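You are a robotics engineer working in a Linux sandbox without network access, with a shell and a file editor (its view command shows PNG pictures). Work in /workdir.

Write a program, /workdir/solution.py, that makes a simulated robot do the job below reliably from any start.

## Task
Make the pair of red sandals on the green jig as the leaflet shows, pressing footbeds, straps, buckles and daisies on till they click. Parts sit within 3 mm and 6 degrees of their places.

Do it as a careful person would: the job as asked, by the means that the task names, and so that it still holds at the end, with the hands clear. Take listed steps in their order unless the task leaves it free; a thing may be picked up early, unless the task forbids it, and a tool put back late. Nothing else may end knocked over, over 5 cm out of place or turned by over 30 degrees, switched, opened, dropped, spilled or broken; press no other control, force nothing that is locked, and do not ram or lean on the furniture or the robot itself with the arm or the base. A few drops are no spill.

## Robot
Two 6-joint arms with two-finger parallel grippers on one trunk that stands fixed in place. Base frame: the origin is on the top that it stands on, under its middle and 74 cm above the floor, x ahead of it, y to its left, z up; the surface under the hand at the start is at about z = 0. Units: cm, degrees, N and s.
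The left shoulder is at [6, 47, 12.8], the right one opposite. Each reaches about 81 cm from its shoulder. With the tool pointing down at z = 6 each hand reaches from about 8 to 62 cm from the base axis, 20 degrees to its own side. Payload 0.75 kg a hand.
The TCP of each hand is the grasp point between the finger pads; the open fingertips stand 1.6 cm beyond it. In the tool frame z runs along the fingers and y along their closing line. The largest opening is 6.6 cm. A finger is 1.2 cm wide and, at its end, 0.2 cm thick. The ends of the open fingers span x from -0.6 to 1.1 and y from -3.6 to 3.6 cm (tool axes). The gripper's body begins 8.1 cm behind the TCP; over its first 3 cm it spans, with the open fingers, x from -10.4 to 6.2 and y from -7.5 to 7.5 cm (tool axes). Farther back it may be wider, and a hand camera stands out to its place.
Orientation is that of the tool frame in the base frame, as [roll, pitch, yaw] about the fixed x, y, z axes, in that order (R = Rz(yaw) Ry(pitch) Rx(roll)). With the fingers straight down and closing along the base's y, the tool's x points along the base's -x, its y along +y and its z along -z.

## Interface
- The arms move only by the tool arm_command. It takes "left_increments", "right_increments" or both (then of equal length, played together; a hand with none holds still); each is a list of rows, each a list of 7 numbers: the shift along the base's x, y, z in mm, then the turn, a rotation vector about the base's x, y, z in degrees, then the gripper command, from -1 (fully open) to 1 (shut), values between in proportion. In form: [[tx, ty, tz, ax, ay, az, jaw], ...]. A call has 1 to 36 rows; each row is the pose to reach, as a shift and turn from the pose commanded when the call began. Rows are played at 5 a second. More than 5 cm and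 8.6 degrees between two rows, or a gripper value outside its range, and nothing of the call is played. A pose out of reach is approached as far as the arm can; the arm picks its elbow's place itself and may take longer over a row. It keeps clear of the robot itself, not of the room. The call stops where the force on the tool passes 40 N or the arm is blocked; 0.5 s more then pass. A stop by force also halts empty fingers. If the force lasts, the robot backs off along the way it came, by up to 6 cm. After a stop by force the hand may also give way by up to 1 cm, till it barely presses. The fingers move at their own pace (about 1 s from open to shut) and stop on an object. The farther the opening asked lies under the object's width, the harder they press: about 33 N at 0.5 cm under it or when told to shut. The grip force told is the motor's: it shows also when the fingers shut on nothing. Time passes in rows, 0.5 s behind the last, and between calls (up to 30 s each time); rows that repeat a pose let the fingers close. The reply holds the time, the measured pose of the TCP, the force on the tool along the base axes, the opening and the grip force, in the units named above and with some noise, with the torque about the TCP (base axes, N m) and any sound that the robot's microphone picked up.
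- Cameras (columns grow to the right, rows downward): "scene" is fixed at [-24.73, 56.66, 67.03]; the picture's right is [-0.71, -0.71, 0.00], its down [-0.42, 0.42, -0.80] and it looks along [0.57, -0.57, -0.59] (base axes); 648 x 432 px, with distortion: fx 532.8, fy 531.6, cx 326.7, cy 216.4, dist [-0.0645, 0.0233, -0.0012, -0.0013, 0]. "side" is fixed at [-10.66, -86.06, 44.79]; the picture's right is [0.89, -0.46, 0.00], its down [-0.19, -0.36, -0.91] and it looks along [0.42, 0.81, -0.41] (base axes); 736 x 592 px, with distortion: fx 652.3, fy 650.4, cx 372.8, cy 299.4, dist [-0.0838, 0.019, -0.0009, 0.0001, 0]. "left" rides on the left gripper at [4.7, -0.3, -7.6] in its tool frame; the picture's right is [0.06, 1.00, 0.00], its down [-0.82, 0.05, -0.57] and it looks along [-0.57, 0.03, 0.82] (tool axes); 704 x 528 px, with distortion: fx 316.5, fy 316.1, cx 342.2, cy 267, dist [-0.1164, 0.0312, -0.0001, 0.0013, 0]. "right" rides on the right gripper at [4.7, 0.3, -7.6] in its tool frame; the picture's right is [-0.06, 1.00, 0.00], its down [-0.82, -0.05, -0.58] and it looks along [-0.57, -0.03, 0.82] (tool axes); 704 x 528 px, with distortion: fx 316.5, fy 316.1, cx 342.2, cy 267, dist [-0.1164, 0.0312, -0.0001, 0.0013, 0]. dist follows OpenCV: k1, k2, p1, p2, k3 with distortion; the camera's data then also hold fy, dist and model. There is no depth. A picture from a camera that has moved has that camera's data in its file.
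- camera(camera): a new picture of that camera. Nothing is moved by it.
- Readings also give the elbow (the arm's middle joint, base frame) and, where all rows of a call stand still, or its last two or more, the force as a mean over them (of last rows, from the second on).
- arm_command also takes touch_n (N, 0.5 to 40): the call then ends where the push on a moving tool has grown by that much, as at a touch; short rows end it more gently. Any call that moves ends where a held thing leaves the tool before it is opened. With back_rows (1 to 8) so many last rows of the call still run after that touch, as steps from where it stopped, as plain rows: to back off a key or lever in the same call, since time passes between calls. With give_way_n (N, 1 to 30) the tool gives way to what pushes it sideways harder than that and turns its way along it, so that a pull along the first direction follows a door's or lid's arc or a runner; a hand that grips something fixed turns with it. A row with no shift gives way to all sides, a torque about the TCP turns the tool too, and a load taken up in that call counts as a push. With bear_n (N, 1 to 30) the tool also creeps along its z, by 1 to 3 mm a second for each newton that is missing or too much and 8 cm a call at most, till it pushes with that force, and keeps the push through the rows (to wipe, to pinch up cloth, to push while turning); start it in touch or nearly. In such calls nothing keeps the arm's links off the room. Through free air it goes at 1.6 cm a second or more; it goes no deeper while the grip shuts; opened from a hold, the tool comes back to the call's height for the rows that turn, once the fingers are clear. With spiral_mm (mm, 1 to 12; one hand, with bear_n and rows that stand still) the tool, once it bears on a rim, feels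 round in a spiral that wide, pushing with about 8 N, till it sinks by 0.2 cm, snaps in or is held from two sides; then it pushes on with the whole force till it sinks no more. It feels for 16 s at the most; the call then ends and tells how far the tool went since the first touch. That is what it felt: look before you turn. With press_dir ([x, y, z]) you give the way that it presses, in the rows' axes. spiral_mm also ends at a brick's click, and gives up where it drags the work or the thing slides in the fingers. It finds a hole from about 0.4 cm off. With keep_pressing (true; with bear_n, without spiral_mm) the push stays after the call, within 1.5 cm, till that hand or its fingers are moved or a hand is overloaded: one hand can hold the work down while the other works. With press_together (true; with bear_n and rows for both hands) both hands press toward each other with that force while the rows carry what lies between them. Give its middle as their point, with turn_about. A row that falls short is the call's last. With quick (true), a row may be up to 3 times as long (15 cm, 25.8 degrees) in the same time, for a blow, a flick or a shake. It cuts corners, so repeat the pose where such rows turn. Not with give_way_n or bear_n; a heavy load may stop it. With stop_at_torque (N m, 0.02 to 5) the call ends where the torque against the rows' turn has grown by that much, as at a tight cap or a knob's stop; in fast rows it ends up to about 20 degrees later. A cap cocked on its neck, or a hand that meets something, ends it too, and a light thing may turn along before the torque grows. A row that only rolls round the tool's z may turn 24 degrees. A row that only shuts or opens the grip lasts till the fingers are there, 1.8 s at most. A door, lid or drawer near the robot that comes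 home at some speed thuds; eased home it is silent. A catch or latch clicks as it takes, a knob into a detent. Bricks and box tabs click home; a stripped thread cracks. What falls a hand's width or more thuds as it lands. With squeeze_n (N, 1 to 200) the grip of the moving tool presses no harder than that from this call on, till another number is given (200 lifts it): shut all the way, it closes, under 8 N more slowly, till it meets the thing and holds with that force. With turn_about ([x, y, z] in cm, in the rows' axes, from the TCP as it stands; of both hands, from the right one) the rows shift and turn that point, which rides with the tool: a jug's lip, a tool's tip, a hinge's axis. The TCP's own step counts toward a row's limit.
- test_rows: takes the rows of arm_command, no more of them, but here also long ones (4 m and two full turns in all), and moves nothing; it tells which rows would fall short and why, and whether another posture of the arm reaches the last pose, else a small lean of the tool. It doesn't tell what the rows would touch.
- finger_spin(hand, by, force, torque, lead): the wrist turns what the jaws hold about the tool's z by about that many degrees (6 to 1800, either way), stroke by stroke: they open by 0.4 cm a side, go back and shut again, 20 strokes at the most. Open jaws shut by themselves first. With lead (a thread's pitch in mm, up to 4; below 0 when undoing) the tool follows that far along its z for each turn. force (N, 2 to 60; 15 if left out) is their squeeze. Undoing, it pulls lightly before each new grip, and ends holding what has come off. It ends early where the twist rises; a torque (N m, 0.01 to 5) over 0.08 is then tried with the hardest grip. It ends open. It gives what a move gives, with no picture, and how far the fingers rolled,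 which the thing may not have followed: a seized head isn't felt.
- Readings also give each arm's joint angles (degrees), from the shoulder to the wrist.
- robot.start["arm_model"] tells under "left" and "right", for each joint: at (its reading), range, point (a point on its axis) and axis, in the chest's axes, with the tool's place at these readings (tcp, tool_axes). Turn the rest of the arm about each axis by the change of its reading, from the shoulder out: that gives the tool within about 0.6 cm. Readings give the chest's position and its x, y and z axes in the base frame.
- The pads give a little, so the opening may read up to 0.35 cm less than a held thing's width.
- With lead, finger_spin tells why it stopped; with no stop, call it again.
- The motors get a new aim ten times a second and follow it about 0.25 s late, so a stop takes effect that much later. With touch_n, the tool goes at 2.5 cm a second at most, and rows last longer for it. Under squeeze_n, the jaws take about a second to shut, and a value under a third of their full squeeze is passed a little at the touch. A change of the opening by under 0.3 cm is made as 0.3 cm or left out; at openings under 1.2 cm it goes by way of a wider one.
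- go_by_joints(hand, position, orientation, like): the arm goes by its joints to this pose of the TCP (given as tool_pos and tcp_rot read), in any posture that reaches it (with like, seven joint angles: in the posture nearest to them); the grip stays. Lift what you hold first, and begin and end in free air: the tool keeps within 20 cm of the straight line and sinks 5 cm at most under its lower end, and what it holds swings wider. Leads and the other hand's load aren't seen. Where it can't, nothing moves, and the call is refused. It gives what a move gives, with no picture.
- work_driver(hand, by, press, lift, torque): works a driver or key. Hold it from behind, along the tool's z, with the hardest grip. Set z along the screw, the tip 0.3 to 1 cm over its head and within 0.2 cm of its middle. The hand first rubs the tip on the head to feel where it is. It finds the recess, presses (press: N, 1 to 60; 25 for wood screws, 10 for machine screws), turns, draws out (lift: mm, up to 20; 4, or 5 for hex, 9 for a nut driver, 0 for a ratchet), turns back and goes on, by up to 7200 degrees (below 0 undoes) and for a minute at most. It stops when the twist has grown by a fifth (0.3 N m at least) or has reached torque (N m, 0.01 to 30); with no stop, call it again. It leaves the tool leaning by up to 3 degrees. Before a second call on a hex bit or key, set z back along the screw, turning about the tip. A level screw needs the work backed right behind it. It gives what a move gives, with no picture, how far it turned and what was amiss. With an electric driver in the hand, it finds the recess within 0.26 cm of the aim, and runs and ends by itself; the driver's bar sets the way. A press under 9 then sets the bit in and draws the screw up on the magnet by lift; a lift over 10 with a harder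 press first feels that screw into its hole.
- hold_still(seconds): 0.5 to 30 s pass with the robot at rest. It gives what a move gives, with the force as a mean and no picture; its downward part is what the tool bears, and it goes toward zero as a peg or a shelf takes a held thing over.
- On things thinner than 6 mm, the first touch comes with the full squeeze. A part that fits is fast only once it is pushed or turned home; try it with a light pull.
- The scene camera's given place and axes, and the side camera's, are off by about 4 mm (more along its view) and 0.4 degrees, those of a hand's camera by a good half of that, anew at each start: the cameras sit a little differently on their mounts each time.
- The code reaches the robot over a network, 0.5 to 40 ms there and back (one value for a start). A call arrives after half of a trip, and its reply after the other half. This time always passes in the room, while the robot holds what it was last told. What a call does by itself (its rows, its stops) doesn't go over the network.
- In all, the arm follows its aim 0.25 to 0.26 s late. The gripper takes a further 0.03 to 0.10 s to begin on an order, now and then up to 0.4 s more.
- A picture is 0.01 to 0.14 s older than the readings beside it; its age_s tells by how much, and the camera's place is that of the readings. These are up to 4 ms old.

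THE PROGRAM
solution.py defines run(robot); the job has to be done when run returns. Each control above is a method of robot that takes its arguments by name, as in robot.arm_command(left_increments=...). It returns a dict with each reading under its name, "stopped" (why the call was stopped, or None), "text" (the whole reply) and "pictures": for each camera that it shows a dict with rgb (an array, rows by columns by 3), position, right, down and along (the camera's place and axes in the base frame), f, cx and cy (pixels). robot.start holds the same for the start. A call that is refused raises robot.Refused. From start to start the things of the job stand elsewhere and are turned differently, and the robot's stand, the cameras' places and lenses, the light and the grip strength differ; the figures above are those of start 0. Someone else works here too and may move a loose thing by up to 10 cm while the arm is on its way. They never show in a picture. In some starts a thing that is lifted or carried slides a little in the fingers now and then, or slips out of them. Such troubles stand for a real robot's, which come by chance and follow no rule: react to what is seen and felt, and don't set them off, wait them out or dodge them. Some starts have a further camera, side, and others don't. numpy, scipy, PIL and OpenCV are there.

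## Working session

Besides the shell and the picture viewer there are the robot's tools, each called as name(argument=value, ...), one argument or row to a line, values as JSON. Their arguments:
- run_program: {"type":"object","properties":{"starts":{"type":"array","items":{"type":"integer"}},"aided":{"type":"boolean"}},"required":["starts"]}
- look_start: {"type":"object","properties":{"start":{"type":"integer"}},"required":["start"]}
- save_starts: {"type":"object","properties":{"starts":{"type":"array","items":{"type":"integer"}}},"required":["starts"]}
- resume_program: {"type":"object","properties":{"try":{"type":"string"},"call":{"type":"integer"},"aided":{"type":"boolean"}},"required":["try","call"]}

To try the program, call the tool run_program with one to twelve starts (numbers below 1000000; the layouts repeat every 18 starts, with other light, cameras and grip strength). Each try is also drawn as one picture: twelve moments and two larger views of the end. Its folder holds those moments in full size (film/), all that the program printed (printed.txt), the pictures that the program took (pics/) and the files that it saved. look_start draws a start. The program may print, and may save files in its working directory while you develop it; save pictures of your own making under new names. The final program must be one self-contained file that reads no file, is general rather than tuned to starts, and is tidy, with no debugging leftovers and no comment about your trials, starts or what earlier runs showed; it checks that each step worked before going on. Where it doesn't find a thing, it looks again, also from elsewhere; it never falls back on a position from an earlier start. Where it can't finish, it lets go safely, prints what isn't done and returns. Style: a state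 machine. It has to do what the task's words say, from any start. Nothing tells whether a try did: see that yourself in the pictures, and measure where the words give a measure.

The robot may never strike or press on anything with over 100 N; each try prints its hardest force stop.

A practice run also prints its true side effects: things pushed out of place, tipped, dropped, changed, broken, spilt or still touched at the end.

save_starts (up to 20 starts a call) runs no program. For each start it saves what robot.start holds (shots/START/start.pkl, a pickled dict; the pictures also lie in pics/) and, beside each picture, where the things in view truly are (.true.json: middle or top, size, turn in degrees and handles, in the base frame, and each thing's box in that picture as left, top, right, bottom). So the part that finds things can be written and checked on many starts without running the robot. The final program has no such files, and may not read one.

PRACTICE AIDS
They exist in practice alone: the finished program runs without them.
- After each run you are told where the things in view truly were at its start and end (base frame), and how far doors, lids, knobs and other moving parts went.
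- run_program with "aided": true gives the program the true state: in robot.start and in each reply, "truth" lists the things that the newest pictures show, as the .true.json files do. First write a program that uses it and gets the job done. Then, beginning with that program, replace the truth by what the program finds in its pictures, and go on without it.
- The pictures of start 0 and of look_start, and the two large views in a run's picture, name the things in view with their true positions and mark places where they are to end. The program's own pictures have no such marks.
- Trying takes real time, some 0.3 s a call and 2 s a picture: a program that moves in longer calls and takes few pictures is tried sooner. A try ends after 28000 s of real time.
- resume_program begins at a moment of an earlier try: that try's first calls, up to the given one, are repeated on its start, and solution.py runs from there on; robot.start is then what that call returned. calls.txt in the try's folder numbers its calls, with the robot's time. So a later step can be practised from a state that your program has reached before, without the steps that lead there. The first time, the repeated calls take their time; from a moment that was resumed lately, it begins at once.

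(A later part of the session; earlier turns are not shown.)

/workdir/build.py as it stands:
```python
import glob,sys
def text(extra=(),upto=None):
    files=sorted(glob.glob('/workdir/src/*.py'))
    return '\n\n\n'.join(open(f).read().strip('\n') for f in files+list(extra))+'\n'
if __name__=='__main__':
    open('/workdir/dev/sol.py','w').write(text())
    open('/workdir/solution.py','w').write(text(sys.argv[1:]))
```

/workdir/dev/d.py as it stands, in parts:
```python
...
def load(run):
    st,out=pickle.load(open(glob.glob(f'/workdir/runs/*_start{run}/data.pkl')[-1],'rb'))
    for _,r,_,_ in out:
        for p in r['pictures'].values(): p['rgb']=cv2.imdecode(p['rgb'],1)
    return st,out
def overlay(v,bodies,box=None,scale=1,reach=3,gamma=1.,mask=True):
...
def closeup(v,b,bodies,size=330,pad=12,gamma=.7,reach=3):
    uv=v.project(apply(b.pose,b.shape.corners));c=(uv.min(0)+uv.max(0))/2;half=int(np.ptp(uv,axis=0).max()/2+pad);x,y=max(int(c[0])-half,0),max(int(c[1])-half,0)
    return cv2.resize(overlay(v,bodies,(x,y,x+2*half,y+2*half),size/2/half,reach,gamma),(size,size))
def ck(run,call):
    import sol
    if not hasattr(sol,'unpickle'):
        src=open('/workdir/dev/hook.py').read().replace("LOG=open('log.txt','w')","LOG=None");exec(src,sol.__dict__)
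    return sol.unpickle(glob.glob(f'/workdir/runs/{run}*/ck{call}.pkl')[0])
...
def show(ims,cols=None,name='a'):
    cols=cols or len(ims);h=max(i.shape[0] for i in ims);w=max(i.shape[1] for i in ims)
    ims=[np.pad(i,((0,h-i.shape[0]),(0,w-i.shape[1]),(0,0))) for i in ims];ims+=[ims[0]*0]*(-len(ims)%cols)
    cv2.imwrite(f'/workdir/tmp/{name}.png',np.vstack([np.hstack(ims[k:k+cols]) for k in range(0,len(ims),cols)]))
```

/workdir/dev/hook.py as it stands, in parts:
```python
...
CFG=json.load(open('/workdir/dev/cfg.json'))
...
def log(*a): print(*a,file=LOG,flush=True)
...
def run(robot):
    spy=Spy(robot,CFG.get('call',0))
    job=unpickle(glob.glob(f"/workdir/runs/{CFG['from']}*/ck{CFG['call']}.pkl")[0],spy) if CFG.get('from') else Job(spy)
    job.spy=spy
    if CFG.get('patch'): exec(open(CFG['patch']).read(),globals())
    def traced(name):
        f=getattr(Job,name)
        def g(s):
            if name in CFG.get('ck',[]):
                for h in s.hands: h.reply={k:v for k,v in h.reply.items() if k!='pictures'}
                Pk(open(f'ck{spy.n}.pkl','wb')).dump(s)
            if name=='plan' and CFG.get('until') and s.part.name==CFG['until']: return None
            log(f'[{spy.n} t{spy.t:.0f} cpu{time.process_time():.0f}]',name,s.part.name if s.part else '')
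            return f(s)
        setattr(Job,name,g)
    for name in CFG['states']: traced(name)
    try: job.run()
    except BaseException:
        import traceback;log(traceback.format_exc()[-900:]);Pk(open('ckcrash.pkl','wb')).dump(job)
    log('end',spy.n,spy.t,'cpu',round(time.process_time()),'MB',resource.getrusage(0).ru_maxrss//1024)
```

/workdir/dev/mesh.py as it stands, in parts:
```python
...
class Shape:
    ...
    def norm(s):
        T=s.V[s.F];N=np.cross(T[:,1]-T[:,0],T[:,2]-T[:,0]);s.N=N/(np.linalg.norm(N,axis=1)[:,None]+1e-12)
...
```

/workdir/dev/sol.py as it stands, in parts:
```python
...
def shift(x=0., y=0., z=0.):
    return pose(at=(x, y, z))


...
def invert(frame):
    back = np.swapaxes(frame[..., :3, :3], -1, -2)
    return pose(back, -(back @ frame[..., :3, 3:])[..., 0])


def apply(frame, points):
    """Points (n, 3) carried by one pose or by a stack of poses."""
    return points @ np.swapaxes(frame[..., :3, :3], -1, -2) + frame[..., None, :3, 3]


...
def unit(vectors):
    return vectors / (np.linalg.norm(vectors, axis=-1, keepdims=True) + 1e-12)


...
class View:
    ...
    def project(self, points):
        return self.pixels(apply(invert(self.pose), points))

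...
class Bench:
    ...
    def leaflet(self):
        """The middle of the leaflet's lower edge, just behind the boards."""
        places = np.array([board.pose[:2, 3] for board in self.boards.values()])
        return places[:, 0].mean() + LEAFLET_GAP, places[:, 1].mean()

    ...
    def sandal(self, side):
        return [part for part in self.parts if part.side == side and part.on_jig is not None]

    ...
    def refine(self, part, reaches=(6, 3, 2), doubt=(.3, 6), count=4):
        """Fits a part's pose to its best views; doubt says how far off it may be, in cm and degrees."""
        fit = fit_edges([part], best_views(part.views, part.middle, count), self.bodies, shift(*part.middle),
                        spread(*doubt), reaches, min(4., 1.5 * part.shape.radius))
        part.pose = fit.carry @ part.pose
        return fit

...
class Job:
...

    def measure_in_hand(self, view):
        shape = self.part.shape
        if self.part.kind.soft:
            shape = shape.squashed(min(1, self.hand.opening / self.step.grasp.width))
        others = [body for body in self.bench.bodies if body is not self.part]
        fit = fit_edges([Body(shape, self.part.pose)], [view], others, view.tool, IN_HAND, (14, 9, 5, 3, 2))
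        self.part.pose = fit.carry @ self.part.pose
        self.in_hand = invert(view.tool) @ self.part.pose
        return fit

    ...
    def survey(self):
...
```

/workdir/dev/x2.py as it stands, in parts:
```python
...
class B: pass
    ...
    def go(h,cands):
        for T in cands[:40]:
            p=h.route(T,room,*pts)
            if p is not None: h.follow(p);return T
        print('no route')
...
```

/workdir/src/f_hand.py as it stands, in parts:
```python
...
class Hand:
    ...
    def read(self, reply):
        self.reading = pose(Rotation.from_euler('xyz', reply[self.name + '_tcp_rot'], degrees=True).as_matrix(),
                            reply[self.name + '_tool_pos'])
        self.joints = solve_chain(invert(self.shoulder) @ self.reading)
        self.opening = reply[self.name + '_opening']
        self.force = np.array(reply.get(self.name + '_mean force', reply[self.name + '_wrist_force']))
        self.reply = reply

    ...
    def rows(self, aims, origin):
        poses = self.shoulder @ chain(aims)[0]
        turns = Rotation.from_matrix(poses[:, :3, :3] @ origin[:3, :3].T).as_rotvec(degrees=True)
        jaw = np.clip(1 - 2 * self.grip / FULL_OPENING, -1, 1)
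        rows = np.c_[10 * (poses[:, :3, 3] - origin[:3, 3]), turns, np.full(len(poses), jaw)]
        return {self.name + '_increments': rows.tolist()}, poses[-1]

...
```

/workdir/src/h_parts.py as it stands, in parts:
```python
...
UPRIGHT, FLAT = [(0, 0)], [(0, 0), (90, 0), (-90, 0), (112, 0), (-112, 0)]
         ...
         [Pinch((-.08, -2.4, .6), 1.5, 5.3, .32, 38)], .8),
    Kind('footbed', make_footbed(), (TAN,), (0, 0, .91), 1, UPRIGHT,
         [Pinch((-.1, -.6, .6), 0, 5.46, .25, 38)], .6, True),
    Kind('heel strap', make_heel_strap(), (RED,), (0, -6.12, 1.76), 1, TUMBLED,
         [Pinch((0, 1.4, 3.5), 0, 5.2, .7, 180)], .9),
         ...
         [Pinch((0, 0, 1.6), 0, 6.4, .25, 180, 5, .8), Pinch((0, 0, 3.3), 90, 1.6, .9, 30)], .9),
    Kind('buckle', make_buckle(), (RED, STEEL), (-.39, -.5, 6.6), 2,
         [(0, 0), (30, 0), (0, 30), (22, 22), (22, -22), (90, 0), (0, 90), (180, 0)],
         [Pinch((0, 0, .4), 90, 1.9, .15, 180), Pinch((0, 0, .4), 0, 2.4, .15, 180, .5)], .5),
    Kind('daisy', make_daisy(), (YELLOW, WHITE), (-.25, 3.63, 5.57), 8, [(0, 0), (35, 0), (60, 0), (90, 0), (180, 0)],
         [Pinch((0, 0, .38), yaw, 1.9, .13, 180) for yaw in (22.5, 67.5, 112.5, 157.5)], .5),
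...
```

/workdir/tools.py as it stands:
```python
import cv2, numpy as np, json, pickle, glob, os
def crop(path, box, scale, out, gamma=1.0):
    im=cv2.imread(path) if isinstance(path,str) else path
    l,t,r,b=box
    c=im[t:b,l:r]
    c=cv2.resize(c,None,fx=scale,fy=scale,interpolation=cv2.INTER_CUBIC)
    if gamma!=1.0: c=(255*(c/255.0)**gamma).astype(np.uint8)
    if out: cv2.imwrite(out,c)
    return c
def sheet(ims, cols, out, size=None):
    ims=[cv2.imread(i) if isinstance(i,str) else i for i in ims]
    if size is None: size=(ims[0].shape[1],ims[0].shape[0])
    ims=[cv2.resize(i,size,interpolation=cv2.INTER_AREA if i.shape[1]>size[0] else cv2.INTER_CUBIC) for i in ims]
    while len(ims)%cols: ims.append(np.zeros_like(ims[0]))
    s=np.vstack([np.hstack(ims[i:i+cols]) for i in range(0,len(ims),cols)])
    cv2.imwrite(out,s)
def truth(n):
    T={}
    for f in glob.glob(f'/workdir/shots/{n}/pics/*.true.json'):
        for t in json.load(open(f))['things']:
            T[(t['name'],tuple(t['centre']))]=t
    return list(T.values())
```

```bash
cd /workdir && python - <<'EOF'
s=open('src/f_hand.py').read()
s=s.replace('''        jaw = np.clip(1 - 2''','''        for before, after in itertools.pairwise(turns):
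            if np.linalg.norm(after - before) > 180:
                after -= 360 * unit(after)
        jaw = np.clip(1 - 2''')
open('src/f_hand.py','w').write(s)
s=open('src/h_parts.py').read()
s=s.replace("(0, 0, .91), 1, UPRIGHT","(0, 0, .98), 1, UPRIGHT").replace(", 1.76), 1",", 1.86), 1").replace("-.5, 6.6)","-.5, 6.7)").replace("3.63, 5.57)","3.63, 5.67)")
open('src/h_parts.py','w').write(s)
s=open('dev/patch1.py').read()
s+='''
for p in job.bench.parts:
    if p.kind.name=='footbed' and p.on_jig is not None and CFG['call']==273:
        q=job.bench.sandal(p.side)[0];q.pose=shift(z=-.07)@q.pose;q.on_jig=invert(job.bench.jig.pose)@q.pose
'''
s=s.replace("for p in job.bench.parts:","for p in JOB.bench.parts:")
open('dev/patch1.py','w').write(s)
s=open('dev/hook.py').read()
s=s.replace("    job.spy=spy\n","    job.spy=spy;globals()['JOB']=job\n")
open('dev/hook.py','w').write(s)
EOF
echo '{"states":["plan","seat","set_down","inspect","press"],"ck":["plan","seat","inspect"],"patch":"/workdir/dev/patch1.py","from":"014","call":273,"fails":[1]}' > dev/cfg.json; python build.py dev/hook.py
```

```text
(no output)
```

resume_program(
  try="014_start139",
  call=273,
  aided=true,
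)

```text
start 139: the program crashed; ended at 337 s after 0 calls; force stops 0; side effects: none; picture: runs/017_start139/film.png
truly, at the start (base frame, cm): sandal jig middle [30.4, 5.0, 1.3], turned -90.0 degrees; left child outsole middle [35.2, 24.0, 2.3], turned -90.0 degrees; right child outsole middle [35.2, -16.2, 2.3], turned -91.0 degrees; left child footbed middle [35.2, 33.7, 2.4], turned -90.0 degrees; heel strap middle [20.8, 21.9, 3.1], turned 13.0 degrees; left instep strap middle [21.5, 32.5, 3.4], turned -90.0 degrees; buckle middle [25.0, 44.9, 1.2], turned -152.0 degrees; left toe strap middle [42.0, 40.0, 1.6], turned 178.0 degrees; daisy button middle [17.3, 42.9, 1.3], turned -165.0 degrees; right child footbed middle [35.1, -25.9, 2.4], turned -91.0 degrees; heel strap middle [20.9, -13.6, 3.1], turned 114.0 degrees; right instep strap middle [21.4, -24.5, 3.4], turned -91.0 degrees; buckle middle [40.0, -35.2, 1.2], turned -74.0 degrees; right toe strap middle [16.3, -26.7, 1.4], turned -97.0 degrees; daisy button middle [32.9, -34.4, 1.3], turned 51.0 degrees; left sandal board middle [31.0, 32.5, 0.8], turned -90.0 degrees
truly, at the end (base frame, cm): sandal jig middle [30.4, 5.0, 1.3], turned -90.0 degrees; left child outsole middle [30.9, 10.6, 2.6], turned -91.0 degrees; right child outsole middle [30.7, -0.4, 2.6], turned -90.0 degrees; left child footbed middle [30.9, 10.6, 3.7], turned -91.0 degrees; heel strap middle [20.8, 22.0, 3.1], turned 13.0 degrees; left instep strap middle [21.5, 32.5, 3.4], turned -90.0 degrees; buckle middle [25.0, 44.9, 1.2], turned -152.0 degrees; left toe strap middle [42.0, 40.0, 1.6], turned 178.0 degrees; daisy button middle [17.3, 42.9, 1.3], turned -165.0 degrees; right child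 footbed middle [30.7, -0.4, 3.7], turned -90.0 degrees; heel strap middle [20.9, -13.6, 3.1], turned 114.0 degrees; right instep strap middle [21.4, -24.5, 3.4], turned -91.0 degrees; buckle middle [40.0, -35.2, 1.2], turned -74.0 degrees; right toe strap middle [16.3, -26.7, 1.4], turned -97.0 degrees; daisy button middle [32.9, -34.4, 1.3], turned 51.0 degrees; left sandal board middle [31.0, 32.5, 0.8], turned -90.0 degrees
Traceback (most recent call last):
  File "solution.py", line 1652, in run
    if CFG.get('patch'): exec(open(CFG['patch']).read(),globals())
                         ~~~~^^^^^^^^^^^^^^^^^^^^^^^^^^^^^^^^^^^^^
  File "<string>", line 34, in <module>
NameError: name 'job' is not defined. Did you mean: 'Job'?
```

```bash
cd /workdir && cat $(ls -d runs/*/ | tail -1)log.txt | grep -v "settle\|measure_sandal" | cut -c1-220 | sed 's/measure_in_hand/inh/'
```

```text
(no output)
```

```bash
cd /workdir && sed -i 's/q=job.bench/q=JOB.bench/; s/invert(job.bench/invert(JOB.bench/' dev/patch1.py && cat > go.py <<'EOF'
# dev: go.py key=value ... ; builds solution.py with the hook and dry-runs it up to the first robot call
import sys,json,os,subprocess,runpy,pickle,ast
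cfg=json.load(open('/workdir/dev/cfg.json'))
for k in('from','call','until'): cfg.pop(k,None)
for a in sys.argv[1:]:
    k,v=a.split('=',1)
    try: cfg[k]=v if k=='from' else ast.literal_eval(v)
    except Exception: cfg[k]=v
json.dump(cfg,open('/workdir/dev/cfg.json','w'))
subprocess.run([sys.executable,'build.py','dev/hook.py'],cwd='/workdir')
os.chdir('/workdir/tmp')
class R:
    start=pickle.load(open('/workdir/shots/0/start.pkl','rb'));Refused=KeyError
    def __getattr__(s,k):
        def f(**kw): print('dry run ok:',k);sys.stdout.flush();os._exit(0)
        return f
runpy.run_path('/workdir/solution.py')['run'](R());print(open('log.txt').read())
EOF
cat > lg.sh <<'EOF'
#!/bin/bash
# dev: lg.sh [run] : compact log
d=$(ls -d /workdir/runs/$1*/ | tail -1); grep -v "${2:-settle\|measure_sandal}" $d/log.txt | cut -c1-230 | sed 's/measure_in_hand/inh/; s/  */ /g; s/\[ /[/g; s/0\././g'
EOF
chmod +x lg.sh; python go.py from=014 call=273
```

```text
dry run ok: test_rows
```

resume_program(
  try="014_start139",
  call=273,
  aided=true,
)

```text
start 139: the program ran to its end; ended at 1105 s after 524 calls; force stops 0; side effects: none; picture: runs/018_start139/film.png
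truly, at the start (base frame, cm): sandal jig middle [30.4, 5.0, 1.3], turned -90.0 degrees; left child outsole middle [35.2, 24.0, 2.3], turned -90.0 degrees; right child outsole middle [35.2, -16.2, 2.3], turned -91.0 degrees; left child footbed middle [35.2, 33.7, 2.4], turned -90.0 degrees; heel strap middle [20.8, 21.9, 3.1], turned 13.0 degrees; left instep strap middle [21.5, 32.5, 3.4], turned -90.0 degrees; buckle middle [25.0, 44.9, 1.2], turned -152.0 degrees; left toe strap middle [42.0, 40.0, 1.6], turned 178.0 degrees; daisy button middle [17.3, 42.9, 1.3], turned -165.0 degrees; right child footbed middle [35.1, -25.9, 2.4], turned -91.0 degrees; heel strap middle [20.9, -13.6, 3.1], turned 114.0 degrees; right instep strap middle [21.4, -24.5, 3.4], turned -91.0 degrees; buckle middle [40.0, -35.2, 1.2], turned -74.0 degrees; right toe strap middle [16.3, -26.7, 1.4], turned -97.0 degrees; daisy button middle [32.9, -34.4, 1.3], turned 51.0 degrees; left sandal board middle [31.0, 32.5, 0.8], turned -90.0 degrees
truly, at the end (base frame, cm): sandal jig middle [30.4, 5.0, 1.3], turned -90.0 degrees; left child outsole middle [30.8, 10.6, 2.6], turned -91.0 degrees; right child outsole middle [30.6, -0.5, 2.6], turned -90.0 degrees; left child footbed middle [30.8, 10.6, 3.7], turned -92.0 degrees; heel strap middle [24.7, 10.8, 5.7], turned -91.0 degrees; left instep strap middle [30.3, 10.7, 6.1], turned -92.0 degrees; buckle middle [30.3, 11.0, 8.7], turned 89.0 degrees; left toe strap middle [13.0, 18.6, 0.8], turned 80.0 degrees; daisy button middle [34.4, 10.9, 5.0], turned -144.0 degrees; right child footbed middle [30.6, -0.5, 3.7], turned -90.0 degrees; heel strap middle [24.5, -0.5, 5.7], turned -90.0 degrees; right instep strap middle [30.1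, -0.6, 6.1], turned -90.0 degrees; buckle middle [30.1, -0.9, 8.7], turned -90.0 degrees; right toe strap middle [34.2, -0.5, 5.5], turned -90.0 degrees; daisy button middle [34.2, -0.8, 7.7], turned -143.0 degrees; sandal leaflet middle [56.5, 5.0, 13.3], turned -90.0 degrees
```

```bash
cd /workdir && ./lg.sh
```

```text
[273 t0 cpu1] plan left heel strap
 plan left w5.2 tilt 0>1 True
 measure .93 true [2.8, 22.0, 3.1] y13.0 t0 me [21.09 22.03 3.16] y13 t0
 inh .95/188 off [-.06 . -.12 -.23 -1.18 -.63] open 5.05
[292 t366 cpu2] seat left heel strap
 inh .97/185 off [-.05 . -.11 -.38 -1.48 -.52] open 5.05
 inh .96/185 off [-.04 . -.11 -.41 -1.48 -.46] open 5.05
 touch [. .03 -.09 .03 .26 -.05] [2.9 -5.2 2.1] 5.05
 >> 307 snap
 push (2, 9, -.11) (6, 12, -.12) (10, 15, -.13) (14, 17, -.21) [. .06 -.21 .21 -.04 -.06]
[310 t393 cpu3] inspect left heel strap
 inspect .94 seated [-.17 -.09 -.27 .32 .35 -.43] whole .69 [-.18 .13 .04 .14 -.61 -1.28] true [24.7, 1.8, 5.7] y-91.0 t0 me [25.03 1.85 5.89] y-92 t1
[320 t413 cpu4] plan right heel strap
 plan right w5.2 tilt 0>0 True
 measure .91 true [2.9, -13.6, 3.1] y114.0 t0 me [21.02 -13.66 3.14] y113 t0
 inh .97/190 off [. -. .02 .15 -.93 .61] open 5.05
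[333 t432 cpu5] seat right heel strap
 inh .97/190 off [.01 . .02 .38 -1.02 .51] open 5.05
 inh .96/190 off [. . .02 .43 -1.03 .47] open 5.05
 touch [-.05 .05 .01 .07 .05 .02] [.6 2.7 .7] 5.05
 >> 348 snap
 push (2, 5, -.03) (6, 10, -.05) (10, 18, -.07) (14, 18, -.18) [-.02 .04 -.18 -.33 .07 -.18]
[351 t460 cpu5] inspect right heel strap
 inspect .96 seated [.07 -.01 -.18 .02 -.32 -.22] whole .75 [.01 -.01 -.01 .5 .15 .36] true [24.6, -.4, 5.7] y-9.0 t0 me [24.78 -.53 5.8 ] y-90 t1
[359 t473 cpu6] plan left instep strap
 plan left w5.4 tilt 0>1 True
 measure .72 true [21.5, 32.5, 3.4] y-9.0 t0 me [21.86 32.57 3.57] y-90 t0
 inh .80/137 off [-.03 . .05 .42 .13 -.1 ] open 5.33
[371 t490 cpu7] seat left instep strap
 inh .62/138 off [-.05 .01 .09 .18 .35 -.09] open 5.33
 inh .70/140 off [-.03 .01 .06 .54 .26 .07] open 5.33
 touch [.04 -. -.02 .12 -.13 -.26] [1.7 -2. 1.2] 5.33
 >> 386 snap
 push (2, 6, -.03) (6, 13, -.05) (10, 15, -.07) (14, 19, -.18) [.06 .01 -.18 .22 -.04 -.27]
[389 t514 cpu8] inspect left instep strap
 inspect .87 seated [.01 -.02 -.17 -.06 .45 -.13] whole .72 [-.13 .1 -.03 .59 -.59 -1.56] true [3.3, 1.7, 6.1] y-92.0 t0 me [3.58 1.75 6.18] y-92 t1
[397 t525 cpu9] plan right instep strap
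 plan right w5.4 tilt 0>1 True
 measure .62 true [21.4, -24.5, 3.4] y-91.0 t0 me [21.44 -24.65 3.52] y-91 t0
 inh .83/138 off [.15 -.02 -.14 -.05 -1.08 .08] open 5.33
[410 t545 cpu10] seat right instep strap
 inh .71/125 off [.16 -.01 -.15 .56 -.97 .25] open 5.33
 inh .79/135 off [.16 .01 -.13 .97 -.63 .23] open 5.33
 touch [-.08 .02 .16 .14 .06 -.13] [3.3 8.2 3.3] 5.33
 >> 428 snap
 push (2, 7, .13) (6, 11, .08) (10, 19, .05) (14, 18, -.03) [-.07 -.01 -.03 -.35 .28 -.33]
[431 t573 cpu11] inspect right instep strap
 inspect .84 seated [.1 -.07 -.09 -.42 .25 -.09] whole .75 [.1 -.06 -.05 .59 .26 .39] true [3.1, -.6, 6.1] y-9.0 t0 me [3.34 -.74 6.16] y-90 t1
[439 t586 cpu12] plan left toe strap
 plan left w6.4 tilt 38>52 [12. 19. .]
 measure .72 true [42.0, 4.0, 1.6] y178.0 t90 me [42.46 39.98 1.64] y178 t90
 inh .73/162 off [.17 .02 .08 .03 1.87 -.21] open 6.23
[451 t605 cpu13] set_down left toe strap
 inh .21/142 off [.26 .02 .21 .58 .68 -.55] open 6.26
 measure .00 true [13.0, 18.6, .8] y8.0 t90 me [12.15 18.88 2.38] y80 t0
[466 t627 cpu14] plan left toe strap
 plan left w1.6 tilt 0>1 True
 measure .11 true [13.0, 18.6, .8] y8.0 t90 me [12.02 19. 2.46] y81 t0
 inh .15/62 off [.11 -.03 -.03 -.69 1.91 .57] open .0
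[476 t641 cpu15] seat left toe strap
 inh .00/65 off [.11 -.03 -.03 -.69 1.91 .57] open .0
 inh .00/65 off [.11 -.03 -.03 -.69 1.91 .57] open .0
 touch [-.14 -.04 -.13 -.09 .07 -.1 ] [-5.2 4.9 -2.2] .0
 push (2, 3, -.43) (6, 3, -.92) (10, 4, -1.23) (14, 8, -1.24) (18, 15, -1.25) (22, 17, -1.26) (26, 23, -1.27) [-.44 -.31 -1.27 -.98 .88 -.07]
[506 t684 cpu15] inspect left toe strap
 inspect .00 seated [-.32 -.23 -.92 -.88 .68 -.07] whole .53 [-.15 .08 -.06 .47 -.27 -1.66] true [13.0, 18.6, .8] y8.0 t90 me [34.7 1.45 5.67] y-92 t1
[514 t698 cpu17] plan right toe strap
 plan right w6.4 tilt 12>15 [9.14 -17.93 .8 ]
 measure .77 true [16.3, -26.7, 1.4] y-97.0 t116 me [16.31 -26.75 1.44] y-97 t117
 inh .83/162 off [.02 .04 .05 .82 -1.11 1.04] open 6.26
[528 t721 cpu18] set_down right toe strap
 inh .84/166 off [.02 .05 .02 1.23 -.22 1.13] open 6.26
 measure .82 true [1.8, -18.9, .8] y61.0 t90 me [1.99 -18.95 .83] y60 t90
[543 t743 cpu19] plan right toe strap
 plan right w6.4 tilt 53>38 [11. -19. .]
 measure .82 true [1.8, -18.9, .8] y61.0 t90 me [11. -18.93 .83] y60 t90
 inh .81/123 off [. .03 -.11 .86 -.24 .78] open 6.26
[553 t757 cpu21] set_down right toe strap
 inh .92/122 off [.01 .02 -.12 .43 -.82 .73] open 6.26
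 measure .91 true [11.0, -18.9, 2.1] y81.0 t0 me [11.08 -18.97 2.15] y81 t0
[567 t777 cpu21] plan right toe strap
 test right hand would fall short: row 2, 3, 4, 5, 6, 7, 8 (row 2: the arm would meet the robot's body; short by 3.2 cm and 28.0 degrees; another posture of the arm reaches the last pose)
 can_follow (array([102., 12., 113., -3., 75., -14.]), array([59., 4., 58., ., 81., 151.]))
 plan right w1.6 tilt 8>8 True
 measure .95 true [11.0, -18.9, 2.1] y81.0 t0 me [11.04 -18.96 2.23] y80 t0
 inh .85/71 off [-.08 . -.05 3.42 1.21 -.01] open 1.43
[581 t793 cpu22] seat right toe strap
 inh .90/78 off [-.07 .01 -.01 4.38 .56 -.1 ] open 1.43
 inh .87/79 off [-.04 .02 -.03 4.84 .11 -.13] open 1.43
 touch [-.06 .03 .03 .06 . -.03] [2.2 3.3 2. ] 1.43
 >> 606 snap
 push (2, 10, .01) (6, 12, -.0) (10, 16, -.02) (14, 22, -.03) (18, 23, -.12) [.05 -.05 -.12 -.14 -.09 -.2 ]
[609 t834 cpu23] inspect right toe strap
 inspect .93 seated [.04 .01 -.14 .41 -.2 -.2 ] whole .79 [.11 -.11 -.08 .46 .11 .07] true [34.2, -.5, 5.5] y-9.0 t0 me [34.47 -.6 5.65] y-90 t0
[619 t856 cpu24] plan left buckle
 plan left w1.9 tilt 7>7 True
 measure .66 true [25.0, 44.9, 1.2] y-152.0 t0 me [25.44 45.03 1.2 ] y26 t0
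 inh .59/99 off [.07 .01 -.06 .03 4.6 -.79] open 1.83
[631 t872 cpu25] seat left buckle
 inh .70/100 off [.2 -.01 -.19 -.3 1.5 -.21] open 1.83
 inh .67/99 off [.18 -.03 -.16 -.98 1.45 -.43] open 1.83
 touch [.05 .08 .19 .11 -.06 .06] [4.1 -7.8 7.9] 1.83
 >> 650 snap
 push (2, 13, .15) (6, 16, .14) (10, 18, .07) [.03 .12 .07 .1 -.26 .15]
[653 t903 cpu26] inspect left buckle
 inspect .65 seated [.06 . -.2 -3.16 .29 .44] whole .54 [-.12 .09 -.05 .63 -.49 -1.69] true [3.3, 11.0, 8.7] y89.0 t0 me [3.55 11.05 8.73] y-92 t1
[661 t914 cpu27] plan right buckle
 plan right w1.9 tilt 0>0 True
 measure .68 true [4.0, -35.2, 1.2] y-74.0 t0 me [4.1 -35.44 1.21] y-74 t0
 inh .71/98 off [.09 . -.2 -.26 -1.67 -.19] open 1.83
[673 t932 cpu28] seat right buckle
 inh .86/96 off [.04 . -.16 -.29 .17 .11] open 1.83
 inh .80/98 off [.06 .01 -.19 -.25 -.39 .02] open 1.83
 touch [.04 .02 .27 .09 .05 -.16] [-5.4 -12.8 -3.4] 1.83
 >> 690 snap
 push (2, 12, .16) (6, 14, .15) (10, 19, .07) [.02 .06 .07 .09 .15 -.26]
[693 t959 cpu29] inspect right buckle
 inspect .63 seated [-. .09 -.05 5.22 -2.17 -1.2 ] whole .72 [.07 -.09 -.08 .5 .5 .15] true [3.1, -.9, 8.7] y-9.0 t0 me [3.31 -1.03 8.71] y-90 t1
[701 t970 cpu30] plan left daisy
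 plan left w1.9 tilt 15>15 True
 measure .84 true [17.3, 43.0, 1.3] y-165.0 t0 me [17.79 43.03 1.32] y105 t0
 inh .79/58 off [.17 .01 -.28 .23 -.32 -.65] open 1.83
[714 t989 cpu32] seat left daisy
 inh .80/57 off [.17 -.01 -.29 -.02 -.23 -.11] open 1.83
 inh .82/58 off [.16 -.01 -.28 .12 -.2 .19] open 1.83
 touch [.06 .02 . .1 -.02 -. ] [-3.2 2.6 -2.1] 1.83
 push (2, 3, -.39) (6, 3, -1.03) (10, 4, -1.51) (14, 3, -2.1) (18, 4, -2.47) (22, 11, -2.53) (26, 14, -2.58) [.72 -2.21 -2.58 -6.88 -1.89 -2.96]
[742 t1026 cpu33] inspect left daisy
 inspect .21 seated [.1 -.09 -1.09 1.37 -.79 -.54] whole .47 [-.14 .1 -.07 .65 -.46 -1.62] true [34.4, 1.9, 5.0] y-144.0 t0 me [34.69 1.78 7.79] y133 t1
[750 t1037 cpu34] plan right daisy
 plan right w1.9 tilt 0>1 True
 measure .88 true [33.0, -34.4, 1.3] y52.0 t0 me [32.97 -34.57 1.34] y141 t0
 inh .89/62 off [.03 -. -.24 -.17 2.81 -.05] open 1.83
[763 t1055 cpu35] seat right daisy
 inh .82/61 off [.03 . -.26 -.63 2.7 -1.24] open 1.83
 inh .87/61 off [.04 -.01 -.27 -1.61 2.67 -1.27] open 1.83
 touch [.03 .1 .67 .47 .09 -.27] [6.6 8.6 7.2] 1.83
 >> 786 snap
 push (2, 14, .65) (6, 20, .63) (10, 16, .02) [.04 .05 .02 .15 -.52 .56]
[789 t1092 cpu36] inspect right daisy
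 inspect .77 seated [.01 .02 -.03 3.09 -3.41 -7.97] whole .70 [.07 -.13 -.13 .28 .3 .02] true [34.2, -.8, 7.7] y-143.0 t0 me [34.43 -.88 7.71] y-45 t0
end 797 1105.2 cpu 37 MB 418
```

```bash
cd /workdir && sed -i 's|s/0\\\././g|s/\\b0\\././g|' lg.sh && cat lg.sh | tail -1; cd dev; cat > t1.py <<'EOF'
from d import *
j=ck('018',466);ims=[];V=j.bench.views
for v in V[-4:]: ims.append(overlay(v,[],(200,130,560,430),.9,3,.8,False))
j=ck('018',567);V=j.bench.views
for v in V[-4:]: ims.append(overlay(v,[],(200,130,560,430),.9,3,.8,False))
show(ims,4)
EOF
python t1.py
```

```text
d=$(ls -d /workdir/runs/$1*/ | tail -1); grep -v "${2:-settle\|measure_sandal}" $d/log.txt | cut -c1-230 | sed 's/measure_in_hand/inh/; s/  */ /g; s/\[ /[/g; s/\b0\././g'
```

View /workdir/tmp/a.png

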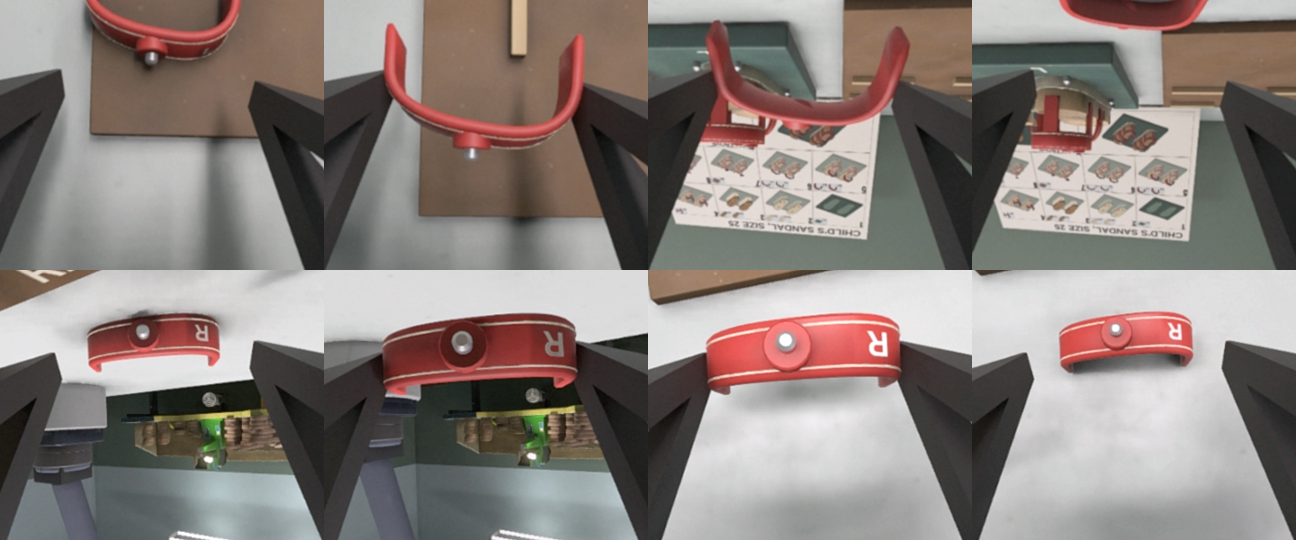

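```bash
cd /workdir/dev; cat > t1.py <<'EOF'
from d import *
ims=[]
for c in (371,410,631,673,714,763):
    j=ck('018',c);ims.append(closeup(j.bench.views[-1],j.part,[j.part],300,10,.8))
for c,i in ((397,6),(439,7),(661,10),(701,11)):
    j=ck('018',c);p=j.bench.parts[i];j.bench.refine(p)
    for v in p.views[1:(3 if i<8 else 2)]: ims.append(closeup(v,p,[p],300,10,.8))
show(ims,4)
EOF
python t1.py
```

```text
(no output)
```

View /workdir/tmp/a.png

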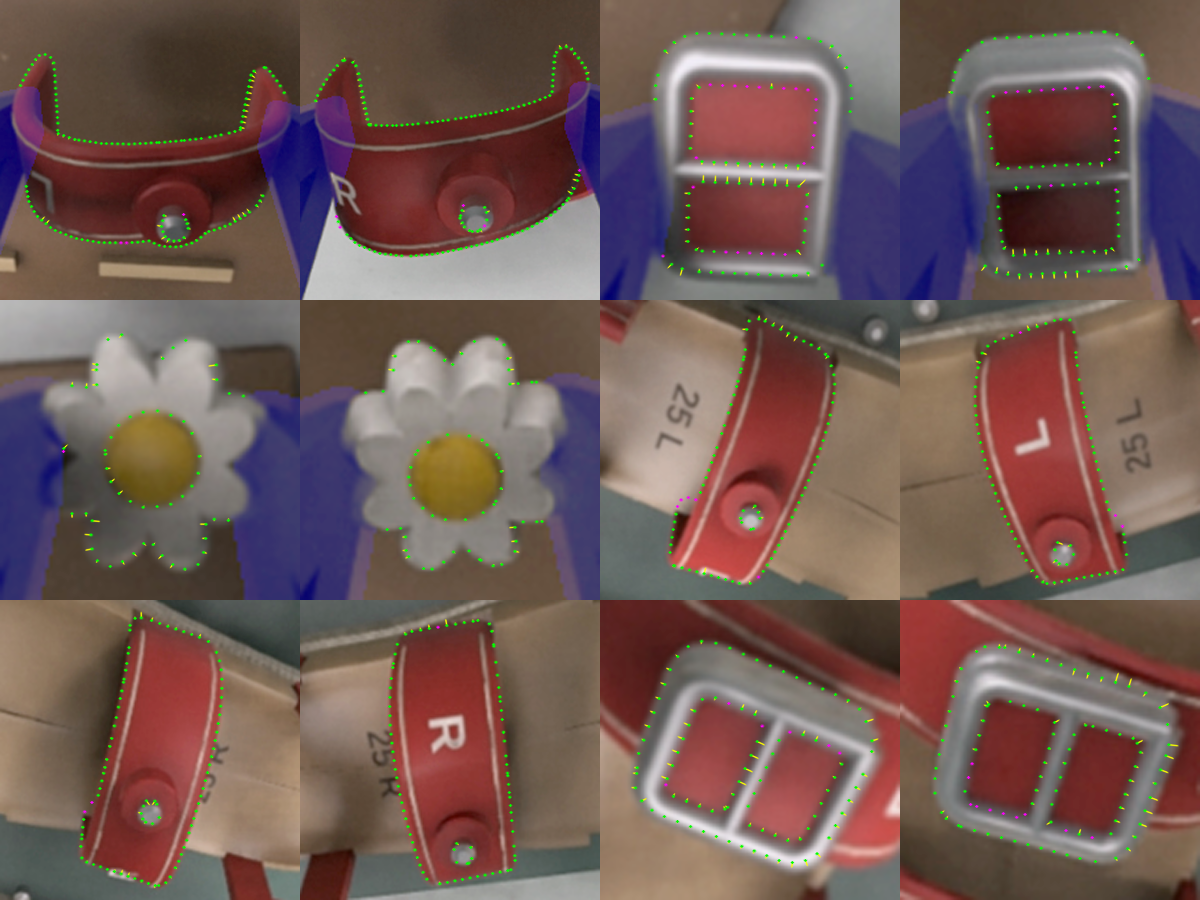

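```bash
cd /workdir/dev; python - <<'EOF'
import json,glob
from d import *
for n in (0,5,12):
    for f in glob.glob(f'/workdir/shots/{n}/pics/*.true.json'):
        t=json.load(open(f));t=t if isinstance(t,list) else t.get('things',t)
        L=[x for x in t if 'leaflet' in x['name']];B=[x for x in t if 'board' in x['name']]
        if L and B: print(n,L[0]['centre'],L[0]['size'],L[0]['yaw'],B[0]['centre']);break
j=ck('018',466);b=j.bench;x,y=b.leaflet();print(x,y);ims=[]
for v in (b.views[-2],j.hands[0].survey[8],j.hands[1].survey[10]):
    im=overlay(v,[],None,1,3,.8,False)
    for sl,c in ((2,(0,0,255)),):
        P=np.array([[x,y-22,0],[x,y+22,0],[x+28/sl,y+22,28],[x+28/sl,y-22,28]])
        P=np.vstack([np.linspace(a,c_,30) for a,c_ in zip(P,np.roll(P,1,0))]);P=P[apply(invert(v.pose),P)[:,2]>3]
        for p in v.project(P): cv2.circle(im,tuple(p.astype(int)),2,c,-1)
    ims.append(cv2.resize(im[250:],None,fx=.6,fy=.6))
show(ims)
EOF
```

```text
46.17485571544954 3.853001111646332
```

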